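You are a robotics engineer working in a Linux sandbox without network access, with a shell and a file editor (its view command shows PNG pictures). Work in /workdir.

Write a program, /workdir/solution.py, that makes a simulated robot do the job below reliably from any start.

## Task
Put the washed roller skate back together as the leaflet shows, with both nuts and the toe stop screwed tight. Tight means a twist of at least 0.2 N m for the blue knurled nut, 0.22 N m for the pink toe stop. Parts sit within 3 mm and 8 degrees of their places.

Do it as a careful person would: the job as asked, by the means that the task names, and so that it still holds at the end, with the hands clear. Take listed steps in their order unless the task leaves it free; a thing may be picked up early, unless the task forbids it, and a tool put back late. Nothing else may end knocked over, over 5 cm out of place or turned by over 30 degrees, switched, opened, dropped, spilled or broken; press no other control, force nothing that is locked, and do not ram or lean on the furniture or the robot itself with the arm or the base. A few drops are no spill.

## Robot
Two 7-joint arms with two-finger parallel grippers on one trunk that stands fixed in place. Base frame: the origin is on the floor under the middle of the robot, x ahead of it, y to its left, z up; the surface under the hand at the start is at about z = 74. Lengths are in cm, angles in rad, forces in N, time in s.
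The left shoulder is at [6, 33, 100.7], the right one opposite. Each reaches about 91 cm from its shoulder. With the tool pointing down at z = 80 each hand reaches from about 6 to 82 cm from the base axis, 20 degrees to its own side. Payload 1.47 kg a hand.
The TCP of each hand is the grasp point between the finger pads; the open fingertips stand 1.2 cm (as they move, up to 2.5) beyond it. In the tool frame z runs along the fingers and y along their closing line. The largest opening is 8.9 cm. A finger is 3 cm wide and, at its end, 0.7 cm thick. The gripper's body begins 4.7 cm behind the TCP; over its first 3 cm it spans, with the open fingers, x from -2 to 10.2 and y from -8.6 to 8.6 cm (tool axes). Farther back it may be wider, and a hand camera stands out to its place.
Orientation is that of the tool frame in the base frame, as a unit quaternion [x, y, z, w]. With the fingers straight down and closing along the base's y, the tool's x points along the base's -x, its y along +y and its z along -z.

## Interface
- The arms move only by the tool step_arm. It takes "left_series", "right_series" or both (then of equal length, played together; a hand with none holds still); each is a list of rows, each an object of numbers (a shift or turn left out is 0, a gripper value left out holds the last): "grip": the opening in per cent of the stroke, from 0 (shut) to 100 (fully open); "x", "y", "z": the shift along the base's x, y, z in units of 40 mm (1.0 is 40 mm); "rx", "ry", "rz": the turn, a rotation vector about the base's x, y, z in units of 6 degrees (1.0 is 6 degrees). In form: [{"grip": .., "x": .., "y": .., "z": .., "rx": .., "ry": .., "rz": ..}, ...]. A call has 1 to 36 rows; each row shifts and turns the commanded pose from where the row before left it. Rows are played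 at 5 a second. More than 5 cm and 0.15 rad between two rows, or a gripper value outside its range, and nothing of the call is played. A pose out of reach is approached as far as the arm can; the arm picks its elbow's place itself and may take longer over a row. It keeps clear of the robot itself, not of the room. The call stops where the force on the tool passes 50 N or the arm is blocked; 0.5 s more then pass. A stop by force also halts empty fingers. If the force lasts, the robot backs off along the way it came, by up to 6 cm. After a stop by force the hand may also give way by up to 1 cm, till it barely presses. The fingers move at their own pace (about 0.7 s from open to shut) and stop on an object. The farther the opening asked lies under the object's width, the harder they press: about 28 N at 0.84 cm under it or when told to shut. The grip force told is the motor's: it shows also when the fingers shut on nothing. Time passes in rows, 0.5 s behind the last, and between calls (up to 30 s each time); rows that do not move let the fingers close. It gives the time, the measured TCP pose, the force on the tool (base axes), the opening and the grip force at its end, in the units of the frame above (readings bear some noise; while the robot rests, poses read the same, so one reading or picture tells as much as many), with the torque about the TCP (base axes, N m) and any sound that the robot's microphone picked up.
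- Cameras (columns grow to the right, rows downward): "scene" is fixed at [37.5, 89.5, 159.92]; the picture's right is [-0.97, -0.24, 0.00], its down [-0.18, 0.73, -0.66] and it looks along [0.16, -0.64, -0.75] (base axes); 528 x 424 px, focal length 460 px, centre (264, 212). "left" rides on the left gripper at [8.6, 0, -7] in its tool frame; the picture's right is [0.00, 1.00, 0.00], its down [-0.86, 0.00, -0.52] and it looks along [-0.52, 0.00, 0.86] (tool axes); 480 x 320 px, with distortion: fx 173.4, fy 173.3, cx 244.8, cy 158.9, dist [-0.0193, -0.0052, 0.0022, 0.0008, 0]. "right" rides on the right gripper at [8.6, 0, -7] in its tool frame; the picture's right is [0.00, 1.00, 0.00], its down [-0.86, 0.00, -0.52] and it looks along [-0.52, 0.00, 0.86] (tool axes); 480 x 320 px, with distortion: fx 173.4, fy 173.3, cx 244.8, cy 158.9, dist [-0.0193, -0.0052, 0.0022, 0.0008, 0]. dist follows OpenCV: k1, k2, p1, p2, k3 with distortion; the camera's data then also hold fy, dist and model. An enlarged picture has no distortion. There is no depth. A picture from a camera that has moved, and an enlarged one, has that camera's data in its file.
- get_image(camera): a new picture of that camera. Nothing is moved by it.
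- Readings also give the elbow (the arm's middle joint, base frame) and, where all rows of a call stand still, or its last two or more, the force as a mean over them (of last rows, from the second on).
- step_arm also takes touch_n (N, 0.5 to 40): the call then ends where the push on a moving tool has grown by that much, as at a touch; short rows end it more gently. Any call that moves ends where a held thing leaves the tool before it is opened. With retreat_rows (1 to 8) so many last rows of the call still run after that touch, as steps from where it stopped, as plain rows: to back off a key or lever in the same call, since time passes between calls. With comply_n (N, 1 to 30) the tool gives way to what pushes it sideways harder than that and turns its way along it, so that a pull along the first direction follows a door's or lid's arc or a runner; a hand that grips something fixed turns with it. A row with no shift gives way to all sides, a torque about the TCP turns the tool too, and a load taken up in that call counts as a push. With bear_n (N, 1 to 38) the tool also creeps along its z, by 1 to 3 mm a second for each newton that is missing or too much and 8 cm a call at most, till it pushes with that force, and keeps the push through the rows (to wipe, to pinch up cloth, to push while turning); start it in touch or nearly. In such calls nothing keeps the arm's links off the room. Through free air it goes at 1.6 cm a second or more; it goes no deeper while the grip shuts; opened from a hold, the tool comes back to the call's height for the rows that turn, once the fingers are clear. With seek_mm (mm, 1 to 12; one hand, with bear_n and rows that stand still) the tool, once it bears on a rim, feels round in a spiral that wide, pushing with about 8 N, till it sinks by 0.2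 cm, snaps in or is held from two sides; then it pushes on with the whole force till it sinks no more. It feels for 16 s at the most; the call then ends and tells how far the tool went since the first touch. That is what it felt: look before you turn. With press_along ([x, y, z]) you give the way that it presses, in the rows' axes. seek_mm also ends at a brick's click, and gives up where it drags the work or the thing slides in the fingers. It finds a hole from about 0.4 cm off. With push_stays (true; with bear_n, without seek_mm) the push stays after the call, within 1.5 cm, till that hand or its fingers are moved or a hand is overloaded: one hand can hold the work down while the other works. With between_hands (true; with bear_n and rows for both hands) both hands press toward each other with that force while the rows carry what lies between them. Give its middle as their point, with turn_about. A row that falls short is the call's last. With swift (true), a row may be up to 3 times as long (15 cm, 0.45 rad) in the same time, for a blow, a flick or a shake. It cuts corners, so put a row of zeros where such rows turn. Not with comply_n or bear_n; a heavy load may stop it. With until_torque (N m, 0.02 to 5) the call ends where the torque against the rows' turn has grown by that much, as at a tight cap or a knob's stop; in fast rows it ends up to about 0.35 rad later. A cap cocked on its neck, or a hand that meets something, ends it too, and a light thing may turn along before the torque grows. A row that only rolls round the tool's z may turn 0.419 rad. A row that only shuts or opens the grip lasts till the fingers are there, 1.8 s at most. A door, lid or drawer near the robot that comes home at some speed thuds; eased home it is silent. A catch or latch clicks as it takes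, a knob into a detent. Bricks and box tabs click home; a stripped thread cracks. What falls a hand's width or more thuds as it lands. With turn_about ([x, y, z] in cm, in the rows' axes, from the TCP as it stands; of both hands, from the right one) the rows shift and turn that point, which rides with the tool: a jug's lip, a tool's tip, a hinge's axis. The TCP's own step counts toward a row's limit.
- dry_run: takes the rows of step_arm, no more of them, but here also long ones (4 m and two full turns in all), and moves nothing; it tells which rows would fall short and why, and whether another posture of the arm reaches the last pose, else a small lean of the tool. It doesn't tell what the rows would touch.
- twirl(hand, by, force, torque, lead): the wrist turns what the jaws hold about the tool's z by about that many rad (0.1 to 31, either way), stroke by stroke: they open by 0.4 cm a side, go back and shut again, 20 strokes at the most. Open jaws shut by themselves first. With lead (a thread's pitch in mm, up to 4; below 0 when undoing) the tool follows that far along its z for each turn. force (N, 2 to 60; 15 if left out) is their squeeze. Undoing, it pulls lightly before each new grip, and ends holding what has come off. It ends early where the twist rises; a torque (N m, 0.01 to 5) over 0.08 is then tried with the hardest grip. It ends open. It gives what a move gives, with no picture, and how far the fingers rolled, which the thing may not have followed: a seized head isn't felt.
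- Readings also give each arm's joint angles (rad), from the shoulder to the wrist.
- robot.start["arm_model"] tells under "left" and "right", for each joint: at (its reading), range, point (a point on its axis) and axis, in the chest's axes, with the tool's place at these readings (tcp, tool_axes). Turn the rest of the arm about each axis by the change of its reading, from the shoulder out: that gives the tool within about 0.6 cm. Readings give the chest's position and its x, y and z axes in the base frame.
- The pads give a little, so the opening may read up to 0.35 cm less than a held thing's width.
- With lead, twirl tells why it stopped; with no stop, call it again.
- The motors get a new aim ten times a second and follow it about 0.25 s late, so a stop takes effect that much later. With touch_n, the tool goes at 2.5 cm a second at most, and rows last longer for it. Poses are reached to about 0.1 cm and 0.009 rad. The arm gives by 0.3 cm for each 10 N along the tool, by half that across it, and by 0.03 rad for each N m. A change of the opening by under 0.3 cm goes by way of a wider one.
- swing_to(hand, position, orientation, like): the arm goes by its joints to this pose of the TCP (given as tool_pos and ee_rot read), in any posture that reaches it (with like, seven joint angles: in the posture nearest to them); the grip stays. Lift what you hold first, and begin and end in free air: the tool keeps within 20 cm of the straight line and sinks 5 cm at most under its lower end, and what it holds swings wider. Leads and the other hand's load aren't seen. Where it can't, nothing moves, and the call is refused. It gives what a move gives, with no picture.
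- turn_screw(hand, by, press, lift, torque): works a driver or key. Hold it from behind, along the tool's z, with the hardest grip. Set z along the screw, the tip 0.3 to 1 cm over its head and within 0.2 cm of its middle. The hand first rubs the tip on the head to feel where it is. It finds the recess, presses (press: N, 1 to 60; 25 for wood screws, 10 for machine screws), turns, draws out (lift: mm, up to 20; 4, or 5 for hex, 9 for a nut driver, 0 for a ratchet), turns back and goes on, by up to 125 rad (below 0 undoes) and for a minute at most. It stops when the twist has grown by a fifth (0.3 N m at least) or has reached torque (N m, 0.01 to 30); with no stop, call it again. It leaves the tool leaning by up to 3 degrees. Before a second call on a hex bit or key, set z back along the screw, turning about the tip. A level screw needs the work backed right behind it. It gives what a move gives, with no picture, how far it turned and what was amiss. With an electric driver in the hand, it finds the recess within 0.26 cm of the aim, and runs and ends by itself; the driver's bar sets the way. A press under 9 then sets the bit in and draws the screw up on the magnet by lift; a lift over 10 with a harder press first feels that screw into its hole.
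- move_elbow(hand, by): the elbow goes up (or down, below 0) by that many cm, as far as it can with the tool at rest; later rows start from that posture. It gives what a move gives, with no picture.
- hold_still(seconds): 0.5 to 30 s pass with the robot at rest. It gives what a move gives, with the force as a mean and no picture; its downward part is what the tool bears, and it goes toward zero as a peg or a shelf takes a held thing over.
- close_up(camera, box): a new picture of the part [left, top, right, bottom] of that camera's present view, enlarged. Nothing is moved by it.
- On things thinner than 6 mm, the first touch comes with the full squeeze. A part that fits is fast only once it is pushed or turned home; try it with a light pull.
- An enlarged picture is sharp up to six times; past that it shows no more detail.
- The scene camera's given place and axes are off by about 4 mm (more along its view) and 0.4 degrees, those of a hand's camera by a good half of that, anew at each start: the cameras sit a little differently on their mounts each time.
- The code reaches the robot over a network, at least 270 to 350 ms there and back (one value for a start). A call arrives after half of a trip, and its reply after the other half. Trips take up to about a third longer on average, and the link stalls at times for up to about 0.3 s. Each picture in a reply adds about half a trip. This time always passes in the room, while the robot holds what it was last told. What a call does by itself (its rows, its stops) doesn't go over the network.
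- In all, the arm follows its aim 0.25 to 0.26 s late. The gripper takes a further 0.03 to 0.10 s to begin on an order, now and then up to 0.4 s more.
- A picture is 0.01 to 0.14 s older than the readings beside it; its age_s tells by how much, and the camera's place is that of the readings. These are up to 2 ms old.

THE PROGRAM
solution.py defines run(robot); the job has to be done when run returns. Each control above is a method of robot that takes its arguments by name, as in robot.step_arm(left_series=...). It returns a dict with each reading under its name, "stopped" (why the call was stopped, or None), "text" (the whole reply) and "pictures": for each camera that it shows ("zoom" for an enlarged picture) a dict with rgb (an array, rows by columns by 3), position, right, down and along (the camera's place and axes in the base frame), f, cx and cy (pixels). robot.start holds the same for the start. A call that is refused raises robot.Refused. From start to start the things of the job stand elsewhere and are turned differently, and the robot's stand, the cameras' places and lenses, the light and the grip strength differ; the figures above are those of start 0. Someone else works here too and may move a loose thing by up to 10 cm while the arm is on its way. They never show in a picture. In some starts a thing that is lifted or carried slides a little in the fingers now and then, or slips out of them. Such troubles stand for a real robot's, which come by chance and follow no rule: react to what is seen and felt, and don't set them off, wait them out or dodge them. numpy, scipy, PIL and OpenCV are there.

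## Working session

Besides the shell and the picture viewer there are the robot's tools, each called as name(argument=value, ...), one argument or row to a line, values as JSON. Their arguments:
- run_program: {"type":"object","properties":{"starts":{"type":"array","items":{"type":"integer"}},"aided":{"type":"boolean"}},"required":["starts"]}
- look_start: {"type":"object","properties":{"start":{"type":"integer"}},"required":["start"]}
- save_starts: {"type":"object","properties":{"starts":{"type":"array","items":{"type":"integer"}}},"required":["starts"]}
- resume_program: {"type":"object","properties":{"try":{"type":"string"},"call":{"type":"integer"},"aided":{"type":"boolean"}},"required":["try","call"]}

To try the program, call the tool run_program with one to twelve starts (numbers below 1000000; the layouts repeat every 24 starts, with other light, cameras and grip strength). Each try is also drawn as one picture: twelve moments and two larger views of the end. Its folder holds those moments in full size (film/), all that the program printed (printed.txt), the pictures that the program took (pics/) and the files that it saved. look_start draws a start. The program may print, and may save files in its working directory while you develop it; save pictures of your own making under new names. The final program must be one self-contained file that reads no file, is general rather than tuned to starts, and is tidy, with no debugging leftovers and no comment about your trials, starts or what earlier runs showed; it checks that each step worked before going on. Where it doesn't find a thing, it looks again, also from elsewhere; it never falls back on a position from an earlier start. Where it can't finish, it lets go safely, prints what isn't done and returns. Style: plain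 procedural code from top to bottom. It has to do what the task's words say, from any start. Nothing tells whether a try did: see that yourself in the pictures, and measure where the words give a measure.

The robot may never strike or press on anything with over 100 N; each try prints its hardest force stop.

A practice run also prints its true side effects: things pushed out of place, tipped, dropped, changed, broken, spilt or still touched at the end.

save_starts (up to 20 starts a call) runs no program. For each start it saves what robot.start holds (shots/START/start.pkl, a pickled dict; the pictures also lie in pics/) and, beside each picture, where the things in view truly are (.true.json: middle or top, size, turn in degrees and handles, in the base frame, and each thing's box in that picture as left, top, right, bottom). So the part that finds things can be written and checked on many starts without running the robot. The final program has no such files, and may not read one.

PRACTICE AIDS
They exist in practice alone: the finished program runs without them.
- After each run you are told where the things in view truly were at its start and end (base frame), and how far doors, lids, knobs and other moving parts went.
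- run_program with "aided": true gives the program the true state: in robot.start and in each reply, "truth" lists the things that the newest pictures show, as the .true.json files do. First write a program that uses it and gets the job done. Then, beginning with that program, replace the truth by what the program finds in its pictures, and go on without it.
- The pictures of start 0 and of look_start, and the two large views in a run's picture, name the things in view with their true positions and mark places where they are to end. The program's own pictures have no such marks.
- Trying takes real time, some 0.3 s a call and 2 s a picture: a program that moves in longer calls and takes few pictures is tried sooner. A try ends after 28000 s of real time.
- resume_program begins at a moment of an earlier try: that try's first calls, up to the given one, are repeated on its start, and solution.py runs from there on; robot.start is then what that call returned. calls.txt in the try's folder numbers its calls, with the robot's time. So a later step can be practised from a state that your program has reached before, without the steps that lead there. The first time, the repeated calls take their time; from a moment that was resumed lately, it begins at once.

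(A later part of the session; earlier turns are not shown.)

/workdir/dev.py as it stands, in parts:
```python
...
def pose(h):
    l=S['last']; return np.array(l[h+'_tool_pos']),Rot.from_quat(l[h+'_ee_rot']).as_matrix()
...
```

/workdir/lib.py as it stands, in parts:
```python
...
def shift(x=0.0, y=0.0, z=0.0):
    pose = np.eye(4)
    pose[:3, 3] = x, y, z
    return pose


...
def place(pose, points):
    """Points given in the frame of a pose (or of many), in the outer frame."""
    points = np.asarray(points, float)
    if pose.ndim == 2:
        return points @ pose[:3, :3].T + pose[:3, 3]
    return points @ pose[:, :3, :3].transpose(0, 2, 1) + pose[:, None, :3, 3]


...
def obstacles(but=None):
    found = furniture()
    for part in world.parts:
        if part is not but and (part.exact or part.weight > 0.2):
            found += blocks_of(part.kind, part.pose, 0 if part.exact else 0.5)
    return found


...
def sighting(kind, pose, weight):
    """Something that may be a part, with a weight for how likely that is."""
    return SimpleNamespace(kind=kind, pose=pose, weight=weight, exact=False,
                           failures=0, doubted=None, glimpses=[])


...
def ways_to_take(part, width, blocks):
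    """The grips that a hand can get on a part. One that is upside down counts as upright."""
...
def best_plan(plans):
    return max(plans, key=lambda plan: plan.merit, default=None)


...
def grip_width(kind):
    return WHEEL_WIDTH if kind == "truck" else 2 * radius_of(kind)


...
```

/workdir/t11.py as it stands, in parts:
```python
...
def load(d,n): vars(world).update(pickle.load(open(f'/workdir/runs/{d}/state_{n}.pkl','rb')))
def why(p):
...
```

```bash
cd /workdir && cat src/30_vision.py src/40_survey.py
```

```text
# ---------------------------------------------------------------- pictures

def picture(hand, box):
    """An enlarged picture from a hand's camera, with the tool's pose that it tells."""
    data = call("close_up", camera=hand, box=[int(round(v)) for v in box])["pictures"]["zoom"]
    told = shift(*data["position"])
    told[:3, :3] = np.stack([data["right"], data["down"], data["along"]], 1)
    tool = told @ inv(CAMERA_MOUNT)
    tool[:3, :3] = spin(rotvec_of(tool))[:3, :3]
    world.bias[hand] = tool[:3, 3] - read_tool(hand)[:3, 3]
    rgb = cv2.GaussianBlur(data["rgb"] * world.tint[hand], (0, 0), 0.8)
    return SimpleNamespace(rgb=rgb, f=data["f"], middle=np.array([data["cx"], data["cy"]]) - 0.5,
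                           hand=hand, tool=tool, pose=tool @ world.mount[hand],
                           width=width_of(hand))


def look(hand, point, radius):
    """A close-up that shows this much round a point."""
    lens = world.lens[hand]
    size = np.array(lens["rgb"].shape[1::-1], float)
    local = place(inv(tool_of(hand) @ world.mount[hand]), point)
    depth = max(local[2], 1.0)
    half = np.clip(radius * lens["f"] * norm(local) / depth ** 2, size[1] / 12, size[1] / 2)
    half = half * size / size[1]
    middle = np.clip([lens["cx"], lens["cy"]] + lens["f"] * local[:2] / depth, half, size - half)
    return picture(hand, np.r_[middle - half, middle + half])


def look_round(hand):
    """The camera's whole view, as four enlarged pictures."""
    return [picture(hand, (left, top, left + 249, top + 166))
            for top in (0, 85) for left in (0, 231)]


def project(view, points):
    local = (points - view.pose[:3, 3]) @ view.pose[:3, :3]
    return view.middle + view.f * local[..., :2] / np.maximum(local[..., 2:], 0.1)


def on_level(view, pixel, z):
    """Where the ray through a pixel meets this height."""
    ray = view.pose[:3, :3] @ np.r_[(pixel - view.middle) / view.f, 1]
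    return view.pose[:3, 3] + ray * (z - view.pose[2, 3]) / min(ray[2], -1e-3)


def in_frame(view, pixels, margin=1):
    size = np.array(view.rgb.shape[1::-1])
    return ((pixels >= margin) & (pixels <= size - 1 - margin)).all(-1)


def behind_gripper(view, pixels):
    across, down = np.moveaxis((pixels - view.middle) / view.f, -1, 0)
    finger = (abs(across) > view.width / 29 - 0.02) & (abs(across) < view.width / 18 + 0.3)
    return (down > 0.5) | ((down > 0.04) & finger)


def sample(image, pixels):
    pixels = pixels.astype(np.float32)
    return cv2.remap(image, pixels[..., 0], pixels[..., 1], cv2.INTER_LINEAR,
                     borderMode=cv2.BORDER_REPLICATE)


# ---------------------------------------------------------------- fitting shapes to edges

def piece_outline(piece, eye):
    """Points and tangents of a round piece's edges as seen from eye, all in its own frame."""
    ring = circle(int(20 + 22 * piece.radius))
    profile = piece.profile
    points = profile[:, None, :1] * ring + profile[:, None, 1:] * EZ
    run = np.diff(profile, axis=0)
    normals = run[:, None, 1:] * ring - run[:, None, :1] * EZ
    facing = np.pad(((eye - points[:-1]) * normals).sum(2) > 0, ((1, 1), (0, 0)))
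    seen = np.where(piece.sharp[:, None], facing[:-1] | facing[1:], facing[:-1] != facing[1:])
    seen &= profile[:, :1] > 0
    found = [points[seen]]
    tangents = [np.broadcast_to(ring[:, [1, 0, 2]] * [-1, 1, 0], points.shape)[seen]]
    for (radius, z), (wider, higher) in zip(profile, run):
        if higher < 0.25:
            continue
        cosine = (radius + wider / higher * (eye[2] - z)) / (np.hypot(*eye[:2]) + 1e-9)
        for side in (-1, 1) if abs(cosine) < 1 else ():
            angle = heading(eye) + side * np.arccos(cosine)
            out = np.array([np.cos(angle), np.sin(angle), 0])
            along = wider * out + higher * EZ
            count = 1 + int(higher * np.hypot(*unit(eye)[:2]) / 0.2)
            found.append(radius * out + z * EZ + np.outer((np.arange(count) + 0.5) / count, along))
            tangents.append(np.tile(unit(along), (count, 1)))
    return np.vstack(found), np.vstack(tangents)


def hidden_by(piece, points, eye):
    """Which points the piece's cylinder hides from eye, all in its own frame."""
    rays = unit(eye - points)
    ends = (np.array([[piece.low + 0.04], [piece.high - 0.04]]) - points[:, 2]) / (rays[:, 2] + 1e-9)
    enter, leave = np.maximum(ends.min(0), 0), ends.max(0)
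    nearest = -(points[:, :2] * rays[:, :2]).sum(1) / ((rays[:, :2] ** 2).sum(1) + 1e-9)
    closest = points[:, :2] + np.clip(nearest, enter, leave)[:, None] * rays[:, :2]
    return (leave > enter) & (norm(closest, axis=1) < piece.radius - 0.04)


def outline(kind, pose, view):
    """Points and tangents of the shape's visible edges, in the shape's frame."""
    eye = place(inv(pose), view.pose[:3, 3])
    found, tangents = [], []
    for piece in SHAPES[kind]:
        points, along = piece_outline(piece, place(piece.back, eye))
        points, along = place(piece.pose, points), along @ piece.pose[:3, :3].T
        seen = np.ones(len(points), bool)
        for other in SHAPES[kind]:
            if other is not piece:
                seen &= ~hidden_by(other, place(other.back, points), place(other.back, eye))
        found.append(points[seen])
        tangents.append(along[seen])
    return np.vstack(found), np.vstack(tangents)


def drawn(kind, pose, view):
    """The outline's points with their pixels and their normals in the picture."""
    points, tangents = outline(kind, pose, view)
    pixels = project(view, place(pose, points))
    along = unit(project(view, place(pose, points + 0.01 * tangents)) - pixels)
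    return points, pixels, along[:, ::-1] * [1, -1]


def nearest_edges(view, pixels, normals, reach):
    """How far along each normal the picture has an edge, and how clear it is (0 to 1)."""
    steps = np.arange(-reach - 1.5, reach + 1.51, 0.5)
    strip = pixels[:, None] + steps[:, None] * normals[:, None]
    aside = normals[:, None, ::-1] * [1, -1]
    one, other = sample(view.rgb, strip + aside), sample(view.rgb, strip - aside)
    colours = (one + other) / 2
    slope = norm(colours[:, 4:] - colours[:, :-4], axis=2) / 2
    askew = norm(one - other, axis=2)[:, 3:-3] / 2
    before, peak, after = slope[:, :-2], slope[:, 1:-1], slope[:, 2:]
    contrast = np.maximum(peak - 1.5 * askew, 0) / (1.2 + 0.022 * colours[:, 3:-3].mean(2))
    merit = (peak > before) * (peak >= after) * np.sqrt(contrast)
    best = (merit * np.exp(-(steps[3:-3] / reach) ** 2)).argmax(1)
    at = np.arange(len(best)), best
    fine = 0.25 * (before[at] - after[at]) / (before[at] - 2 * peak[at] + after[at] - 1e-6)
    clear = np.clip(merit[at] ** 2 - 0.2, 0, 1) * in_frame(view, pixels, 3)
    return steps[3:-3][best] + np.clip(fine, -0.25, 0.25), clear


def support(kind, pose, views):
    """The share of the shape's outline that lies on edges of the pictures."""
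    hits = []
    for view in views:
        _, pixels, normals = drawn(kind, pose, view)
        slack = 0.7 + 0.02 * view.f / norm(view.pose[:3, 3] - pose[:3, 3])
        off, clear = nearest_edges(view, pixels, normals, 2 * slack)
        hits.append((clear * np.exp(-0.5 * (off / slack) ** 2))[in_frame(view, pixels, 3)])
    hits = np.concatenate(hits)
    return hits.sum() / max(len(hits), 50 * len(views))


def adjust(kind, scene, count, reaches):
    """Draws an outline onto the edges; scene(values) gives the pose and views for count values."""
    values = np.zeros(count)
    for reach in reaches:
        pose, views = scene(values)
        matches = []
        for view in views:
            points, pixels, normals = drawn(kind, pose, view)
            off, clear = nearest_edges(view, pixels, normals, reach)
            matches.append((points, normals, (pixels * normals).sum(1) + off, clear))

        def misses(trial):
            pose, views = scene(trial)
            return np.concatenate([(project(view, place(pose, points)) * normals).sum(1) - goal
                                   for view, (points, normals, goal, _) in zip(views, matches)])

        miss = misses(values)
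        rates = np.stack([(misses(values + 1e-3 * e) - miss) / 1e-3 for e in np.eye(count)], 1)
        clear = np.concatenate([match[3] for match in matches])
        step = np.zeros(count)
        for spread in (reach, reach / 2, reach / 4, reach / 4):
            weighted = rates.T * clear / (1 + ((miss + rates @ step) / spread) ** 2)
            step = -np.linalg.solve(weighted @ rates + 30 * np.eye(count), weighted @ miss)
        values += step
    return values


def refine(kind, pose, views, freedoms, reach=5.0):
    """The nearby pose that suits the edges best; freedoms has a row for each way it may move."""
    values = adjust(kind, lambda v: (nudged(pose, v @ freedoms), views), len(freedoms),
                    np.geomspace(max(reach, 2.5), 2.5, 4))
    return nudged(pose, values @ freedoms)


def edge_maps(view, blur):
    """For eight directions, a blurred map of the edges that run across each."""
    gx, gy = (cv2.Sobel(view.rgb, cv2.CV_32F, *order) / 8 for order in ((1, 0), (0, 1)))
    xx, xy, yy = (gx * gx).sum(2), (gx * gy).sum(2), (gy * gy).sum(2)
    slopes = [np.sqrt(abs(c * c * xx + 2 * c * s * xy + s * s * yy))
              for c, s, _ in circle(16)[:8].astype(np.float32)]
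    scale = 1 / (2.4 + 0.044 * view.rgb.mean(2))
    maps = [np.clip((slopes[k] - 1.5 * slopes[k - 4]) * scale - 0.1, 0, 1) for k in range(8)]
    maps = np.array([cv2.GaussianBlur(m, (0, 0), blur) for m in maps])
    maps[:, [0, -1]] = maps[:, :, [0, -1]] = 0
    return maps


def slide(kind, poses, view, span):
    """Slides each pose across the view, by up to span, onto the edges; the best come first."""
    scale = view.f / place(inv(view.pose), poses[0][:3, 3])[2]
    pace = max(1.5, scale * max(0.05, span / 12))
    maps = edge_maps(view, 0.6 * pace)
    reach = np.arange(-np.ceil(span * scale / pace), np.ceil(span * scale / pace) + 1) * pace
    moves = np.stack(np.meshgrid(reach, reach), -1).reshape(-1, 2)
    ranked = []
    for pose in poses:
        _, pixels, normals = drawn(kind, pose, view)
        way = np.round(heading(normals) * 8 / np.pi).astype(int) % 8
        at = np.clip(pixels + moves[:, None] + 0.5, 0, np.array(maps.shape[:0:-1]) - 1).astype(int)
        merit = maps[way, at[..., 1], at[..., 0]].mean(1)
        moved = pose.copy()
        moved[:3, 3] = on_level(view, project(view, pose[:3, 3]) + moves[merit.argmax()], pose[2, 3])
        ranked.append((merit.max(), moved))
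    return [pose for _, pose in sorted(ranked, key=lambda entry: -entry[0])]
# ---------------------------------------------------------------- the table from above

MAP_STEP = 0.2
MAP = np.stack(np.meshgrid(np.arange(14, 114, MAP_STEP), np.arange(-90, 90, MAP_STEP)), -1)
WOOD = np.array([170.0, 138.0, 97.0], np.float32)
LEAFLET_SIZE, LEAFLET_LEAN = (42.0, 30.0), 0.48


def colour_masks(rgb):
    """Sorts the pixels of a white-balanced picture by colour."""
    hue, rich, bright = cv2.split(cv2.cvtColor(rgb, cv2.COLOR_RGB2HSV))
    hue = np.where(hue > 300, hue - 360, hue)

    def hues(low, high):
        return (hue >= low) & (hue < high)

    barrel = hues(44, 58) & (rich > 0.57) & (bright > 120)
    return {"wood": hues(28.5, 48) & (rich > 0.25) & (rich < 0.58) & (bright > 60),
            "board": hues(12, 28.5) & (rich > 0.3) & (rich < 0.66) & (bright > 40),
            "pale": (rich < 0.24) & (bright > 85),
            "stop": hues(-28, -6) & (rich > 0.35) & (bright > 70),
            "cone": hues(-6, 9) & (rich > 0.45) & (bright > 70),
            "truck": hues(11, 25) & (rich > 0.58) & (rich + bright / 500 > 0.93),
            "barrel": barrel,
            "washer": hues(30, 62) & (rich > 0.58) & (bright > 60) & ~barrel,
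            "nut": hues(195, 290) & (rich > 0.3) & (bright > 25),
            "cup": (bright > 0) & (bright < 68) & (bright * rich < 15)}


def plan_view(views, z):
    """The pictures of one station laid flat at this height; black where they show nothing."""
    points = np.dstack([MAP, np.full(MAP.shape[:2], z)])
    flat = np.zeros(points.shape, np.float32)
    for view in views:
        pixels = project(view, points)
        seen = in_frame(view, pixels) & ~behind_gripper(view, pixels)
        flat[seen] = sample(view.rgb, pixels)[seen]
    return flat


def largest_patch(mask, gap):
    """The largest patch of a map, once thin bridges are cut and narrow gaps are filled."""
    mask = cv2.morphologyEx(mask.astype(np.uint8), cv2.MORPH_OPEN, np.ones((3, 3)))
    mask = cv2.morphologyEx(mask, cv2.MORPH_CLOSE, np.ones((gap, gap)))
    _, labels, stats, _ = cv2.connectedComponentsWithStats(mask)
    stats[0, cv2.CC_STAT_AREA] = 0
    return (labels == stats[:, cv2.CC_STAT_AREA].argmax()) & (mask > 0)


def best_rectangle(inner, outer, size, z):
    """Pose and merit (0 to 1) of the rectangle best lined with inner and bordered by outer."""
    def band(image, low, high):
        boxes = [[int((side + grow) / MAP_STEP) | 1 for side in size] for grow in (low, high)]
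        small, large = (cv2.boxFilter(image, -1, box, normalize=False) for box in boxes)
        return (large - small) / float(np.prod(boxes[1]) - np.prod(boxes[0]))

    def at_angle(angle):
        warp = cv2.getRotationMatrix2D((inner.shape[1] / 2, inner.shape[0] / 2), angle, 1)
        warp[0, 2] += (inner.shape[0] - inner.shape[1]) / 2
        lining, border = (cv2.warpAffine(np.float32(image), warp, (len(inner),) * 2)
                          for image in (inner, outer))
        _, merit, _, cell = cv2.minMaxLoc(band(lining, -5, 0) * band(border, 0, 4))
        x, y = MAP[0, 0] + MAP_STEP * cv2.invertAffineTransform(warp) @ [*cell, 1]
        return merit, angle, shift(x, y, z) @ spin(np.radians(angle) * EZ)

    rough = max(at_angle(angle)[:2] for angle in range(0, 180, 5))[1]
    finer = [at_angle(rough + quarter + change)
             for quarter in (0, 90) for change in np.arange(-3, 3.1, 0.5)]
    merit, _, pose = max(finer, key=lambda entry: entry[0])
    return pose, merit


def shares(stations, z):
    """For each colour, a map of the share of stations that see it at this height."""
    flats = [plan_view(views, z) for views in stations]
    count = np.maximum(1, np.sum([flat.any(2) for flat in flats], 0))
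    masks = [colour_masks(flat) for flat in flats]
    return {key: np.sum([mask[key] for mask in masks], 0) / count for key in masks[0]}


def inside(item, points, margin=0.0):
    """Which points lie over a block, or within margin of it."""
    local = (points[..., :2] - item.pose[:2, 3]) @ item.pose[:2, :2]
    return (abs(local) < item.half[:2] + margin).all(-1)


def find_leaflet(bare):
    """The leaflet as a slanted block, from where its lower edge ends the bare table."""
    patch = largest_patch((bare < 0.3) & inside(world.table, MAP, -3)
                          & (MAP[..., 0] > world.skate[0, 3] + 12), 1)
    rows = np.flatnonzero(patch.any(1))
    front = MAP[rows, patch[rows].argmax(1)]
    best, foot = 60, None
    for back in circle(720)[np.arange(-90, 91), :2] if len(front) else ():
        depth = front @ back
        votes = np.exp(-((depth - depth[:, None]) / 0.3) ** 2).sum(1)
        if votes.max() > best:
            best, edge = votes.max(), front[abs(depth - depth[votes.argmax()]) < 1.2]
            foot = shift(*(edge[0] + edge[-1]) / 2, TABLE_Z) @ spin(heading(back) * EZ)
            foot = foot @ shift(depth[votes.argmax()] - foot[:2, 3] @ back)
    if foot is None:
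        return None
    return block(foot @ spin(LEAFLET_LEAN * EY) @ shift(1.9, 0, LEAFLET_SIZE[1] / 2),
                 (2, LEAFLET_SIZE[0] / 2 + 0.3, LEAFLET_SIZE[1] / 2))


def find_furniture(stations):
    """Finds the table, the skate (roughly), the two boards and the leaflet; says if it did."""
    low, high = shares(stations, (TABLE_Z + BOARD_Z) / 2), shares(stations, SEAT_Z - 1.4)
    world.table = block(best_rectangle(low["wood"], 1 - low["wood"], (128, 81), TABLE_Z)[0],
                        (64, 40.5, 0))
    world.skate, merit = best_rectangle(high["pale"] ** 2 * inside(world.table, MAP, -18),
                                        high["wood"] + high["board"], (26, 8.5), SEAT_Z)
    level = shares(stations, BOARD_Z)
    dark, merits, world.boards = level["board"], [merit], []
    for size in ((24.8, 23), (20, 17)):
        pose, merit = best_rectangle(dark, level["wood"], size, BOARD_Z - 0.5)
        world.boards.append(block(pose, (size[0] / 2, size[1] / 2, 0.5)))
        dark = dark * ~inside(world.boards[-1], MAP, 1)
        merits.append(merit)
    world.leaflet = find_leaflet(low["wood"] + low["board"])
    return min(merits) > 0.15 and world.leaflet is not None


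def camera_pose(point, distance, yaw, slant=0.0):
    """The tool's pose that points its camera at a point; at no slant the camera looks down."""
    return (shift(*point) @ spin(yaw * EZ) @ spin(slant * EY) @ shift(z=distance)
            @ spin(-0.5437 * EY) @ FINGERS_DOWN @ shift(*-CAMERA_MOUNT[:3, 3]))


def park(hand):
    side = -mirror(hand)
    goal = shift(27, 55 * side, 112) @ spin(0.8 * side * EZ) @ FINGERS_DOWN
    if norm(tool_of(hand)[:3, 3] - goal[:3, 3]) > 3:
        travel(hand, goal)


def other(hand):
    return HANDS[hand == "left"]


def balance_colours(hand):
    """Takes the camera's colour cast from the table's wood."""
    flat = plan_view([picture(hand, (0, 0, 480, 320))], TABLE_Z)
    wood = flat.any(2) & (abs(MAP - [55, 0]) < [25, 45]).all(2)
    world.tint[hand] = world.tint[hand] * WOOD / np.median(flat[wood], 0)


def tour(spots):
    """Takes the whole view from above each spot, with the camera of the nearer hand."""
    stations = []
    for x, y in spots:
        hand = HANDS[int(y < 0)]
        park(other(hand))
        travel(hand, camera_pose((x, y, TABLE_Z), 46, 0), 0)
        if (world.tint[hand] == 1).all():
            balance_colours(hand)
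        stations.append(look_round(hand))
    return stations


def fit_skate(views, skate, mount):
    """The skate's pose and the camera's place on the hand that suit these views best."""
    def varied(values):
        moved = mount @ shift(*values[:3]) @ spin(values[3:6] / 10)
        return nudged(skate, np.r_[values[6:8], 0, 0, 0, values[8] / 10]), moved

    def scene(values):
        pose, moved = varied(values)
        for view in views:
            view.pose = view.tool @ moved
        return pose, views

    values = adjust("skate", scene, 9, [24, 18, 14, 10, 8, 6, 4, 3, 3])
    scene(values)
    return varied(values)


def calibrate(hand):
    """Looks at the skate from all round, to learn its pose and where the camera truly sits."""
    park(other(hand))
    towards = unit(world.skate[:3, 3] - shoulder(hand))
    middle = world.skate[:3, 3] - 4 * towards * [1, 1, 0]
    travel(hand, camera_pose(middle, 26, heading(towards)), STROKE)
    view = look(hand, world.skate[:3, 3], 13)
    guesses = [world.skate @ spin((half + change) * EZ) @ shift(-1.5)
               for half in (0, np.pi) for change in np.linspace(-0.18, 0.18, 19)]
    level = np.eye(6)[[0, 1, 5]] * [[1], [1], [0.1]]
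    skate = max((refine("skate", pose, [view], level) for pose in slide("skate", guesses, view, 2.5)[:4]),
                key=lambda pose: support("skate", pose, [view]))
    views = []
    for yaw, x, y in ((-2.1, -4, 0), (-0.7, 11, 0), (0.7, -3, 0), (2.1, 9, 0), (0, 3, -5)):
        point = place(skate, [x, 0, 12]) + y * towards
        tool = shift(*point) @ spin((heading(towards) + yaw) * EZ) @ FINGERS_DOWN
        travel(hand, overhead(hand, tool, 0))
        views += [look(hand, place(skate, [x, 0, 1.5]), 4.5) for x in (-6.5, 6.5, 11)]
    skate, mount = fit_skate(views + [view], skate, world.mount[hand])
    note("calibrated", hand, skate[:2, 3], support("skate", skate, views))
    if support("skate", skate, views) < 0.45:
        return False
    world.skate = world.skate_for[hand] = skate
    world.mount[hand] = mount
    return True
```

```bash
cd /workdir && cat > t13.py <<'E'
from t11 import *
load('017_start7',442)
print(world.skate[:3,3], [ (p.kind,p.pose[:3,3].round(1)) for p in world.mounted][-3:])
p=sighting('washer',shift(50.54,-6.41,74.2),1); p.exact=True
print(place(inv(world.skate),p.pose[:3,3]))
t0=time.time(); w=ways_to_take(p,grip_width('washer'),obstacles()); print(len(w),time.time()-t0)
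if w: b=best_plan(w); print(b.hand,b.merit,b.lean,b.spare,b.back)
why(p)
E
python3 t13.py 2>&1 | tail -20
```

```text
[63.06  4.85 88.9 ] [('truck', array([63.1, -2.6, 92.6])), ('cone', array([63.1, -0.2, 91.6])), ('cone', array([63.1, 10. , 91.6]))]
[ 11.25 -12.54 -14.7 ]
32 0.8324048519134521
left 0.6293870784960958 0.17453292519943295 1.3 3.5
left [(-10, 4, 4, 4, 2), (0, 14, 14, 14, 0), (10, 4, 4, 4, 3)]
right [(-10, 4, 4, 4, 2), (0, 14, 14, 14, 0), (10, 4, 4, 4, 3)]
[0.06 0.06 0.06 0.06 0.11 0.11 0.11 0.11 0.11 0.11 0.11 0.11 0.11 0.11 0.11 0.11 0.11 0.11 0.06 0.06 0.06 0.06] [-0.74  1.27  0.38 -0.53 -0.27 -0.34 -0.69 -0.22 -0.1  -0.66 -0.51 -0.51 -0.1  -0.66 -0.27 -0.34 -0.69 -0.22  1.13  1.41  0.38 -0.53]
```

```bash
cd /workdir && grep -h -A6 "PLAN washer" runs/01[4-7]_start*/log.txt | grep -A6 -E "PLAN washer \[[0-9.-]+ [0-9.-]+ 7[45]\.[0-4]" | cut -c1-170 | head -50; ls runs | tail -20
```

```text
332 #107 PLAN washer [43.28 .39 75.2] 0 left 0 [.00 -.00 2.39] 2.56 1.30 3.50 4.67 [58.07 19.74 89.1] 0
336 #108 hover [.16 -.03] 0.13
339 #108 TROUBLE the washer is not seen where it was
339 #108 RETRY do_step the washer is not seen where it was
339 #108 == call 207 washer
348 #110 unwind left True [-.05 .00 .04 -.00 .02 -.01 -.01]
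349 #111 inspect [43.28 .39 75.2] left 1
013_start15
013_start18
013_start21
013_start23
013_start3
013_start4
013_start7
013_start9
014_start4
015_start1
015_start4
016_start4
017_start0
017_start1
017_start2
017_start3
017_start5
017_start6
017_start7
017_start8
```

run_program(
  starts=[3,4,7,9,10,11,12,13,14,15,16,21],
  aided=true,
)

```text
start 3: the program ran to its end; ended at 2188 s after 780 calls; force stops 0; side effects: none; picture: runs/018_start3/film.png
truly, at the start (base frame, cm): brass washer middle [41.5, -3.2, 76.0], turned -86.0 degrees; brass washer middle [41.9, -9.4, 76.0], turned -86.0 degrees; brass washer middle [42.3, -15.6, 76.0], turned -86.0 degrees; brass washer middle [42.7, -21.8, 76.0], turned -86.0 degrees; brass washer middle [49.0, -2.7, 76.0], turned -86.0 degrees; pivot cup middle [74.6, 22.4, 74.9], turned -121.0 degrees; yellow barrel cushion middle [58.0, -25.4, 75.2], turned 175.0 degrees; red cone cushion middle [40.3, 22.2, 74.5], turned -178.0 degrees; wheeled truck middle [72.5, 27.2, 76.6], turned 95.0 degrees; pivot cup middle [79.2, 52.7, 74.9], turned 16.0 degrees; yellow barrel cushion middle [53.6, 6.8, 74.6], turned -128.0 degrees; red cone cushion middle [69.7, 17.8, 74.5], turned 177.0 degrees; wheeled truck middle [61.1, 39.1, 76.6], turned 78.0 degrees; blue knurled nut middle [64.9, 9.1, 74.9], turned 49.0 degrees; blue knurled nut middle [47.0, -11.6, 75.9], turned -76.0 degrees; pink toe stop middle [75.6, -9.6, 75.4], turned 44.0 degrees
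truly, at the end (base frame, cm): brass washer middle [58.0, 19.7, 89.1], turned -52.0 degrees; brass washer middle [58.0, 29.9, 89.1], turned 0.0 degrees; brass washer middle [58.0, 19.7, 92.5], turned -118.0 degrees; brass washer middle [57.9, 30.0, 92.5], turned -125.0 degrees; brass washer middle [58.0, 12.2, 89.1], turned -54.0 degrees; pivot cup middle [58.0, 33.6, 89.1], turned -77.0 degrees; yellow barrel cushion middle [58.0, 29.9, 89.9], turned -162.0 degrees; red cone cushion middle [58.0, 19.8, 91.7], turned 135.0 degrees; wheeled truck middle [58.0, 18.0, 92.2], turned -92.0 degrees; pivot cup middle [58.0, 16.2, 89.0], turned -90.0 degrees; yellow barrel cushion middle [58.0, 19.7, 89.9], turned 155.0 degrees; red cone cushion middle [58.0, 29.9, 91.7], turned 142.0 degrees; wheeled truck middle [58.1, 31.9, 92.2], turned 89.0 degrees; blue knurled nut middle [58.0, 29.9, 93.6], turned 39.0 degrees; blue knurled nut middle [58.0, 19.7, 93.6], turned -74.0 degrees; pink toe stop middle [58.0, 12.2, 90.7], turned 58.0 degrees

start 4: the program ran to its end; ended at 1698 s after 545 calls; force stops 0; side effects: none; picture: runs/018_start4/film.png
truly, at the start (base frame, cm): brass washer middle [53.5, -23.7, 76.0], turned -90.0 degrees; brass washer middle [53.5, -29.9, 76.0], turned -90.0 degrees; brass washer middle [53.5, -36.1, 76.0], turned -90.0 degrees; brass washer middle [53.5, -42.3, 76.0], turned -90.0 degrees; brass washer middle [61.0, -23.7, 76.0], turned -90.0 degrees; pivot cup middle [45.1, 13.6, 74.9], turned 42.0 degrees; yellow barrel cushion middle [64.2, -40.2, 75.6], turned 90.0 degrees; red cone cushion middle [33.8, -46.1, 74.5], turned -50.0 degrees; wheeled truck middle [58.1, 38.6, 77.0], turned 101.0 degrees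; pivot cup middle [47.2, 4.5, 74.9], turned 27.0 degrees; yellow barrel cushion middle [74.5, -9.6, 74.6], turned -112.0 degrees; red cone cushion middle [44.5, -22.6, 74.5], turned 77.0 degrees; wheeled truck middle [42.4, -7.4, 76.6], turned -2.0 degrees; blue knurled nut middle [85.2, -20.2, 74.9], turned 3.0 degrees; blue knurled nut middle [51.2, -15.4, 74.9], turned -10.0 degrees; pink toe stop middle [66.7, -26.6, 76.3], turned -15.0 degrees
truly, at the end (base frame, cm): brass washer middle [58.0, 4.9, 89.1], turned -47.0 degrees; brass washer middle [58.0, -5.3, 89.1], turned -90.0 degrees; brass washer middle [58.0, 4.8, 92.5], turned 6.0 degrees; brass washer middle [58.0, -5.3, 92.5], turned 15.0 degrees; brass washer middle [58.0, -12.8, 89.1], turned -93.0 degrees; yellow barrel cushion middle [58.0, -5.3, 89.9], turned 90.0 degrees; red cone cushion middle [58.0, -5.4, 91.7], turned 69.0 degrees; wheeled truck middle [58.1, 6.8, 92.2], turned 89.0 degrees; yellow barrel cushion middle [58.0, 4.9, 89.9], turned -98.0 degrees; red cone cushion middle [58.0, 4.9, 91.7], turned 151.0 degrees; wheeled truck middle [58.1, -7.1, 92.2], turned -90.0 degrees; blue knurled nut middle [58.0, 4.9, 93.6], turned 45.0 degrees; blue knurled nut middle [58.0, -5.3, 93.6], turned 165.0 degrees; pink toe stop middle [58.0, -12.8, 90.7], turned -14.0 degrees

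start 7: the program ran to its end; ended at 2045 s after 843 calls; force stops 0; side effects: none; picture: runs/018_start7/film.png
truly, at the start (base frame, cm): brass washer middle [49.0, -11.3, 76.0], turned -96.0 degrees; brass washer middle [48.4, -17.4, 76.0], turned -96.0 degrees; brass washer middle [47.8, -23.6, 76.0], turned -96.0 degrees; brass washer middle [47.2, -29.8, 76.0], turned -96.0 degrees; brass washer middle [56.5, -12.0, 76.0], turned -96.0 degrees; pivot cup middle [77.4, -6.7, 74.9], turned -164.0 degrees; yellow barrel cushion middle [64.8, -31.8, 75.6], turned 14.0 degrees; red cone cushion middle [53.8, -43.8, 74.5], turned 136.0 degrees; wheeled truck middle [64.4, 48.6, 76.6], turned -128.0 degrees; yellow barrel cushion middle [81.0, -26.4, 74.6], turned -83.0 degrees; red cone cushion middle [76.0, -1.7, 74.5], turned -59.0 degrees; wheeled truck middle [76.4, 11.1, 76.6], turned -163.0 degrees; blue knurled nut middle [54.6, -32.8, 75.9], turned -100.0 degrees; blue knurled nut middle [42.2, -16.1, 75.2], turned 90.0 degrees; pink toe stop middle [75.8, -22.2, 75.4], turned 90.0 degrees; parts board middle [55.6, -21.2, 75.1], turned -96.0 degrees
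truly, at the end (base frame, cm): brass washer middle [63.1, 9.9, 89.1], turned -65.0 degrees; brass washer middle [63.0, -0.3, 89.1], turned -56.0 degrees; brass washer middle [47.8, -23.6, 76.0], turned -96.0 degrees; brass washer middle [47.2, -29.8, 76.0], turned -96.0 degrees; brass washer middle [63.0, -7.8, 89.1], turned -171.0 degrees; yellow barrel cushion middle [63.0, -0.3, 89.9], turned 29.0 degrees; red cone cushion middle [63.0, -0.2, 91.7], turned -120.0 degrees; wheeled truck middle [63.1, -2.1, 92.2], turned -89.0 degrees; pivot cup middle [63.1, -3.9, 89.0], turned 158.0 degrees; yellow barrel cushion middle [62.9, 9.9, 89.9], turned -37.0 degrees; red cone cushion middle [72.6, 4.8, 74.5], turned -61.0 degrees; wheeled truck middle [63.1, 11.8, 92.2], turned 91.0 degrees; blue knurled nut middle [54.6, -32.8, 75.9], turned -100.0 degrees; blue knurled nut middle [42.2, -16.1, 75.2], turned 90.0 degrees; pink toe stop middle [63.0, -7.8, 90.7], turned 86.0 degrees

start 9: the program ran to its end; ended at 1760 s after 607 calls; force stops 0; side effects: none; picture: runs/018_start9/film.png
truly, at the start (base frame, cm): brass washer middle [53.5, -8.7, 76.0], turned -90.0 degrees; brass washer middle [53.5, -14.9, 76.0], turned -90.0 degrees; brass washer middle [53.5, -21.1, 76.0], turned -90.0 degrees; brass washer middle [53.5, -27.3, 76.0], turned -90.0 degrees; brass washer middle [61.0, -8.7, 76.0], turned -90.0 degrees; pivot cup middle [49.3, 8.8, 74.9], turned 35.0 degrees; yellow barrel cushion middle [41.1, 17.4, 74.6], turned 167.0 degrees; red cone cushion middle [43.5, -4.9, 74.5], turned -119.0 degrees; wheeled truck middle [68.4, 24.8, 76.8], turned -59.0 degrees; yellow barrel cushion middle [33.6, -8.9, 74.6], turned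 55.0 degrees; red cone cushion middle [48.3, 1.2, 74.5], turned -77.0 degrees; wheeled truck middle [55.9, 40.4, 77.6], turned -62.0 degrees; blue knurled nut middle [60.3, -0.5, 74.9], turned -144.0 degrees; blue knurled nut middle [67.6, -34.7, 74.9], turned 15.0 degrees; pink toe stop middle [67.6, 1.2, 75.4], turned -56.0 degrees; truck rest middle [51.5, 45.3, 75.6], turned -83.0 degrees
truly, at the end (base frame, cm): brass washer middle [58.0, 19.9, 89.1], turned -52.0 degrees; brass washer middle [58.1, 9.7, 89.1], turned -62.0 degrees; brass washer middle [58.0, 9.6, 92.5], turned -22.0 degrees; brass washer middle [58.0, 19.9, 92.5], turned 52.0 degrees; brass washer middle [57.9, 2.1, 89.1], turned -75.0 degrees; pivot cup middle [58.0, 23.5, 89.0], turned 180.0 degrees; yellow barrel cushion middle [57.9, 19.9, 89.9], turned -178.0 degrees; red cone cushion middle [58.0, 20.0, 91.7], turned -164.0 degrees; wheeled truck middle [58.1, 21.8, 92.2], turned 90.0 degrees; yellow barrel cushion middle [58.0, 9.7, 89.9], turned 95.0 degrees; red cone cushion middle [58.0, 9.8, 91.7], turned -135.0 degrees; wheeled truck middle [58.0, 7.9, 92.2], turned -93.0 degrees; blue knurled nut middle [58.0, 19.9, 93.6], turned 163.0 degrees; blue knurled nut middle [58.0, 9.7, 93.6], turned 34.0 degrees; pink toe stop middle [58.0, 2.2, 90.7], turned 31.0 degrees

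start 10: the program ran to its end; ended at 1688 s after 579 calls; force stops 0; side effects: none; picture: runs/018_start10/film.png
truly, at the start (base frame, cm): brass washer middle [52.2, -19.8, 76.0], turned -111.0 degrees; brass washer middle [50.0, -25.6, 76.0], turned -111.0 degrees; brass washer middle [47.7, -31.3, 76.0], turned -111.0 degrees; brass washer middle [45.5, -37.1, 76.0], turned -111.0 degrees; brass washer middle [59.2, -22.5, 76.0], turned -111.0 degrees; pivot cup middle [72.3, -12.5, 74.9], turned 24.0 degrees; yellow barrel cushion middle [85.0, -29.2, 74.6], turned -41.0 degrees; red cone cushion middle [77.2, -46.8, 74.5], turned 156.0 degrees; wheeled truck middle [44.9, 29.6, 77.0], turned 140.0 degrees; pivot cup middle [67.3, 40.0, 74.9], turned 180.0 degrees; yellow barrel cushion middle [66.7, -8.3, 74.6], turned 9.0 degrees; red cone cushion middle [79.1, -19.5, 74.5], turned -40.0 degrees; wheeled truck middle [42.3, 0.1, 76.6], turned 29.0 degrees; blue knurled nut middle [84.9, -17.8, 74.9], turned 39.0 degrees; blue knurled nut middle [59.2, -45.5, 75.9], turned -105.0 degrees; pink toe stop middle [44.2, -20.1, 75.7], turned 71.0 degrees
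truly, at the end (base frame, cm): brass washer middle [57.9, -7.8, 89.1], turned -115.0 degrees; brass washer middle [57.9, -0.3, 89.1], turned -110.0 degrees; brass washer middle [58.0, 9.9, 92.5], turned -19.0 degrees; brass washer middle [58.1, -0.3, 92.5], turned -20.0 degrees; brass washer middle [58.0, 9.9, 89.1], turned -68.0 degrees; red cone cushion middle [58.1, -0.3, 91.7], turned 81.0 degrees; wheeled truck middle [58.1, -2.1, 92.2], turned -90.0 degrees; pivot cup middle [58.1, 13.5, 89.1], turned 90.0 degrees; yellow barrel cushion middle [58.0, -0.3, 89.9], turned 52.0 degrees; red cone cushion middle [57.9, 9.9, 91.7], turned 35.0 degrees; wheeled truck middle [58.2, 11.7, 92.2], turned 88.0 degrees; blue knurled nut middle [58.0, 9.9, 93.6], turned 77.0 degrees; blue knurled nut middle [58.0, -0.3, 93.6], turned -78.0 degrees; pink toe stop middle [58.0, -7.8, 90.7], turned -29.0 degrees

start 11: the program ran to its end; ended at 1594 s after 551 calls; force stops 0; side effects: none; picture: runs/018_start11/film.png
truly, at the start (base frame, cm): brass washer middle [53.5, -8.7, 76.0], turned -90.0 degrees; brass washer middle [53.5, -14.9, 76.0], turned -90.0 degrees; brass washer middle [53.5, -21.1, 76.0], turned -90.0 degrees; brass washer middle [53.5, -27.3, 76.0], turned -90.0 degrees; brass washer middle [61.0, -8.7, 76.0], turned -90.0 degrees; pivot cup middle [44.3, 9.8, 74.9], turned 97.0 degrees; yellow barrel cushion middle [66.1, -33.0, 74.6], turned -34.0 degrees; red cone cushion middle [66.7, 0.9, 74.5], turned -30.0 degrees; wheeled truck middle [38.4, 19.1, 76.6], turned 111.0 degrees; yellow barrel cushion middle [72.3, 9.4, 74.6], turned -134.0 degrees; red cone cushion middle [52.3, 8.9, 75.2], turned 86.0 degrees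; wheeled truck middle [47.2, 33.0, 76.8], turned 92.0 degrees; blue knurled nut middle [73.6, 26.0, 74.9], turned 69.0 degrees; blue knurled nut middle [82.4, -22.1, 74.9], turned -104.0 degrees; pink toe stop middle [72.4, -15.0, 76.3], turned -48.0 degrees
truly, at the end (base frame, cm): brass washer middle [58.1, 19.9, 89.1], turned -60.0 degrees; brass washer middle [58.0, 9.8, 89.1], turned -59.0 degrees; brass washer middle [58.0, 9.8, 92.5], turned -135.0 degrees; brass washer middle [58.0, 19.8, 92.5], turned 45.0 degrees; brass washer middle [58.1, 2.2, 89.1], turned -75.0 degrees; yellow barrel cushion middle [58.0, 9.7, 89.9], turned -48.0 degrees; red cone cushion middle [58.0, 20.0, 91.7], turned -18.0 degrees; wheeled truck middle [58.1, 8.0, 92.2], turned -91.0 degrees; pivot cup middle [58.0, 6.1, 89.0], turned -143.0 degrees; yellow barrel cushion middle [58.0, 20.0, 89.9], turned -134.0 degrees; red cone cushion middle [58.0, 9.7, 91.7], turned 161.0 degrees; wheeled truck middle [58.1, 21.7, 92.2], turned 89.0 degrees; blue knurled nut middle [58.0, 19.9, 93.6], turned -46.0 degrees; blue knurled nut middle [58.0, 9.7, 93.6], turned 174.0 degrees; pink toe stop middle [58.0, 2.2, 90.7], turned -52.0 degrees

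start 12: the program did not end by itself; ended at 640 s after 290 calls; force stops 0; side effects: none; picture: runs/018_start12/film.png
truly, at the start (base frame, cm): brass washer middle [54.5, -18.3, 76.0], turned -93.0 degrees; brass washer middle [54.2, -24.5, 76.0], turned -93.0 degrees; brass washer middle [53.9, -30.7, 76.0], turned -93.0 degrees; brass washer middle [53.7, -36.9, 76.0], turned -93.0 degrees; brass washer middle [62.0, -18.6, 76.0], turned -93.0 degrees; pivot cup middle [50.5, 15.7, 74.9], turned -125.0 degrees; yellow barrel cushion middle [72.6, -39.2, 75.6], turned -106.0 degrees; red cone cushion middle [43.0, -33.5, 74.5], turned 64.0 degrees; wheeled truck middle [44.2, -1.3, 76.6], turned -166.0 degrees; pivot cup middle [72.0, 36.2, 74.9], turned 47.0 degrees; yellow barrel cushion middle [31.9, -25.6, 74.6], turned -2.0 degrees; red cone cushion middle [67.8, -15.1, 75.2], turned 53.0 degrees; wheeled truck middle [69.2, 6.6, 76.6], turned -133.0 degrees; blue knurled nut middle [69.5, -5.2, 74.9], turned -44.0 degrees; blue knurled nut middle [71.6, -29.1, 75.9], turned 34.0 degrees; pink toe stop middle [88.4, -26.9, 75.4], turned 65.0 degrees
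truly, at the end (base frame, cm): brass washer middle [58.0, -7.8, 89.1], turned -93.0 degrees; brass washer middle [58.0, 9.8, 89.1], turned -48.0 degrees; brass washer middle [53.9, -30.7, 76.0], turned -93.0 degrees; brass washer middle [53.7, -36.9, 76.0], turned -93.0 degrees; brass washer middle [58.0, -0.3, 89.1], turned -104.0 degrees; pivot cup middle [50.5, 15.7, 74.9], turned -125.0 degrees; yellow barrel cushion middle [72.6, -39.2, 75.6], turned -106.0 degrees; red cone cushion middle [43.0, -33.5, 74.5], turned 64.0 degrees; wheeled truck middle [44.2, -1.3, 76.6], turned -166.0 degrees; pivot cup middle [72.0, 36.2, 74.9], turned 47.0 degrees; yellow barrel cushion middle [31.9, -25.6, 74.6], turned -2.0 degrees; red cone cushion middle [67.8, -15.1, 75.2], turned 53.0 degrees; wheeled truck middle [69.2, 6.6, 76.6], turned -133.0 degrees; blue knurled nut middle [69.5, -5.2, 74.9], turned -44.0 degrees; blue knurled nut middle [71.6, -29.1, 75.9], turned 34.0 degrees; pink toe stop middle [58.0, -7.8, 90.7], turned 79.0 degrees

start 13: the simulator could not run this start; take another

start 14: the program ran to its end; ended at 1704 s after 590 calls; force stops 0; side effects: none; picture: runs/018_start14/film.png
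truly, at the start (base frame, cm): brass washer middle [45.2, 9.4, 76.0], turned -115.0 degrees; brass washer middle [42.5, 3.8, 76.0], turned -115.0 degrees; brass washer middle [39.8, -1.8, 76.0], turned -115.0 degrees; brass washer middle [37.2, -7.4, 76.0], turned -115.0 degrees; brass washer middle [51.9, 6.2, 76.0], turned -115.0 degrees; pivot cup middle [72.9, 42.3, 74.9], turned 37.0 degrees; yellow barrel cushion middle [52.6, -27.6, 74.6], turned 88.0 degrees; red cone cushion middle [69.3, 5.7, 74.5], turned 34.0 degrees; wheeled truck middle [46.6, 53.9, 77.6], turned 156.0 degrees; pivot cup middle [75.9, 38.2, 74.9], turned 147.0 degrees; yellow barrel cushion middle [69.7, 12.1, 74.6], turned 94.0 degrees; red cone cushion middle [71.2, -1.6, 74.5], turned 47.0 degrees; wheeled truck middle [39.8, 24.8, 76.6], turned 56.0 degrees; blue knurled nut middle [81.4, -20.6, 74.9], turned 159.0 degrees; blue knurled nut middle [37.6, 7.4, 75.2], turned 63.0 degrees; pink toe stop middle [63.9, -28.0, 75.4], turned -71.0 degrees
truly, at the end (base frame, cm): brass washer middle [58.1, 14.7, 89.1], turned -87.0 degrees; brass washer middle [58.0, 24.8, 89.1], turned -86.0 degrees; brass washer middle [58.0, 14.6, 92.5], turned -162.0 degrees; brass washer middle [58.0, 24.9, 92.5], turned -163.0 degrees; brass washer middle [58.0, 7.3, 89.1], turned -55.0 degrees; pivot cup middle [58.1, 28.5, 89.0], turned -63.0 degrees; yellow barrel cushion middle [58.0, 24.9, 89.9], turned 135.0 degrees; red cone cushion middle [58.0, 24.9, 91.7], turned 49.0 degrees; wheeled truck middle [57.9, 12.9, 92.2], turned -92.0 degrees; pivot cup middle [57.9, 11.1, 89.1], turned 24.0 degrees; yellow barrel cushion middle [58.0, 14.7, 89.9], turned 33.0 degrees; red cone cushion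 middle [58.0, 14.6, 91.7], turned 136.0 degrees; wheeled truck middle [58.1, 26.7, 92.2], turned 88.0 degrees; blue knurled nut middle [58.0, 14.7, 93.6], turned -149.0 degrees; blue knurled nut middle [58.0, 24.9, 93.6], turned -79.0 degrees; pink toe stop middle [58.0, 7.2, 90.7], turned -43.0 degrees

start 15: the program ran to its end; ended at 1746 s after 572 calls; force stops 0; side effects: none; picture: runs/018_start15/film.png
truly, at the start (base frame, cm): brass washer middle [51.8, -27.0, 76.0], turned -89.0 degrees; brass washer middle [51.9, -33.2, 76.0], turned -89.0 degrees; brass washer middle [52.0, -39.4, 76.0], turned -89.0 degrees; brass washer middle [52.1, -45.6, 76.0], turned -89.0 degrees; brass washer middle [59.3, -26.9, 76.0], turned -89.0 degrees; yellow barrel cushion middle [47.7, -42.3, 75.6], turned -14.0 degrees; red cone cushion middle [41.6, -22.2, 74.5], turned 176.0 degrees; wheeled truck middle [44.5, 4.7, 76.6], turned -166.0 degrees; pivot cup middle [79.6, 27.0, 74.9], turned 47.0 degrees; yellow barrel cushion middle [49.8, -14.7, 74.6], turned 110.0 degrees; red cone cushion middle [69.1, -8.9, 74.5], turned 150.0 degrees; wheeled truck middle [71.3, 13.5, 76.6], turned 22.0 degrees; blue knurled nut middle [70.4, 3.8, 74.9], turned -54.0 degrees; blue knurled nut middle [75.5, -1.9, 74.9], turned -141.0 degrees; pink toe stop middle [70.2, -19.6, 75.4], turned -177.0 degrees
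truly, at the end (base frame, cm): brass washer middle [58.0, -5.3, 89.1], turned -74.0 degrees; brass washer middle [58.0, 5.0, 89.1], turned -30.0 degrees; brass washer middle [58.0, -5.3, 92.5], turned 16.0 degrees; brass washer middle [58.0, 4.9, 92.5], turned 13.0 degrees; brass washer middle [58.0, -12.8, 89.1], turned -74.0 degrees; pivot cup middle [58.0, -8.8, 89.0], turned -123.0 degrees; yellow barrel cushion middle [58.0, -5.3, 89.9], turned 14.0 degrees; red cone cushion middle [58.1, 4.9, 91.7], turned 144.0 degrees; wheeled truck middle [58.0, -7.1, 92.2], turned -90.0 degrees; yellow barrel cushion middle [58.0, 4.9, 89.9], turned 170.0 degrees; red cone cushion middle [57.9, -5.3, 91.7], turned 119.0 degrees; wheeled truck middle [58.2, 6.7, 92.2], turned 88.0 degrees; blue knurled nut middle [58.0, -5.3, 93.6], turned -151.0 degrees; blue knurled nut middle [58.0, 4.9, 93.6], turned 168.0 degrees; pink toe stop middle [58.0, -12.8, 90.7], turned -109.0 degrees

start 16: the program ran to its end; ended at 1619 s after 553 calls; force stops 0; side effects: none; picture: runs/018_start16/film.png
truly, at the start (base frame, cm): brass washer middle [46.9, 0.2, 76.0], turned -86.0 degrees; brass washer middle [47.3, -6.0, 76.0], turned -86.0 degrees; brass washer middle [47.7, -12.2, 76.0], turned -86.0 degrees; brass washer middle [48.1, -18.4, 76.0], turned -86.0 degrees; brass washer middle [54.4, 0.7, 76.0], turned -86.0 degrees; pivot cup middle [64.6, 40.1, 74.9], turned 132.0 degrees; yellow barrel cushion middle [74.1, -14.9, 74.6], turned 138.0 degrees; red cone cushion middle [70.6, 24.0, 74.5], turned 5.0 degrees; wheeled truck middle [64.8, 71.0, 76.6], turned -96.0 degrees; pivot cup middle [69.0, 49.7, 74.9], turned -72.0 degrees;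 yellow barrel cushion middle [57.0, -6.9, 75.6], turned 62.0 degrees; red cone cushion middle [76.6, -9.2, 74.5], turned -2.0 degrees; wheeled truck middle [45.1, 32.1, 76.6], turned 123.0 degrees; blue knurled nut middle [39.1, 10.6, 74.9], turned 49.0 degrees; blue knurled nut middle [63.5, -20.1, 75.9], turned 126.0 degrees; pink toe stop middle [65.2, 11.2, 75.4], turned 84.0 degrees
truly, at the end (base frame, cm): brass washer middle [57.9, 19.7, 89.1], turned -52.0 degrees; brass washer middle [58.0, 29.9, 89.1], turned -36.0 degrees; brass washer middle [58.0, 19.7, 92.5], turned -127.0 degrees; brass washer middle [57.9, 29.9, 92.5], turned -128.0 degrees; brass washer middle [57.9, 12.3, 89.1], turned -71.0 degrees; pivot cup middle [57.9, 33.5, 89.0], turned -134.0 degrees; yellow barrel cushion middle [58.0, 29.9, 89.9], turned 168.0 degrees; red cone cushion middle [58.0, 30.0, 91.7], turned 34.0 degrees; wheeled truck middle [58.0, 17.8, 92.2], turned -90.0 degrees; yellow barrel cushion middle [58.0, 19.8, 89.9], turned 92.0 degrees; wheeled truck middle [57.9, 31.8, 92.2], turned 90.0 degrees; blue knurled nut middle [58.0, 19.7, 93.6], turned 38.0 degrees; blue knurled nut middle [58.0, 29.9, 93.6], turned -134.0 degrees; pink toe stop middle [58.0, 12.2, 90.7], turned 80.0 degrees

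start 21: the program ran to its end; ended at 2275 s after 709 calls; force stops 0; side effects: none; picture: runs/018_start21/film.png
truly, at the start (base frame, cm): brass washer middle [53.5, -8.7, 76.0], turned -90.0 degrees; brass washer middle [53.5, -14.9, 76.0], turned -90.0 degrees; brass washer middle [53.5, -21.1, 76.0], turned -90.0 degrees; brass washer middle [53.5, -27.3, 76.0], turned -90.0 degrees; brass washer middle [61.0, -8.7, 76.0], turned -90.0 degrees; pivot cup middle [37.9, 15.5, 74.9], turned -129.0 degrees; yellow barrel cushion middle [40.6, -16.2, 74.6], turned 112.0 degrees; red cone cushion middle [62.2, -1.5, 74.5], turned -91.0 degrees; wheeled truck middle [69.2, 55.7, 76.6], turned 111.0 degrees; yellow barrel cushion middle [76.0, 0.4, 74.6], turned 7.0 degrees; red cone cushion middle [88.5, -10.0, 74.5], turned -80.0 degrees; wheeled truck middle [56.6, 46.0, 77.6], turned 103.0 degrees; blue knurled nut middle [47.5, -21.1, 75.2], turned 92.0 degrees; blue knurled nut middle [63.5, -18.5, 75.9], turned -65.0 degrees; pink toe stop middle [67.9, 4.0, 75.4], turned -160.0 degrees; parts board middle [61.0, -18.0, 75.1], turned -90.0 degrees
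truly, at the end (base frame, cm): brass washer middle [57.9, 19.9, 89.1], turned -62.0 degrees; brass washer middle [58.0, 9.7, 89.1], turned -59.0 degrees; brass washer middle [57.9, 9.7, 92.5], turned -24.0 degrees; brass washer middle [57.9, 19.9, 92.5], turned 48.0 degrees; brass washer middle [58.0, 2.2, 89.1], turned -74.0 degrees; yellow barrel cushion middle [57.9, 9.7, 89.9], turned 156.0 degrees; wheeled truck middle [57.9, 7.9, 92.2], turned -94.0 degrees; yellow barrel cushion middle [57.9, 19.9, 89.9], turned 5.0 degrees; red cone cushion middle [58.0, 19.9, 91.7], turned 66.0 degrees; wheeled truck middle [58.2, 21.8, 92.2], turned 88.0 degrees; blue knurled nut middle [58.0, 19.9, 93.6], turned -103.0 degrees; blue knurled nut middle [58.0, 9.7, 93.6], turned -64.0 degrees; pink toe stop middle [58.0, 2.2, 90.7], turned 107.0 degrees
```

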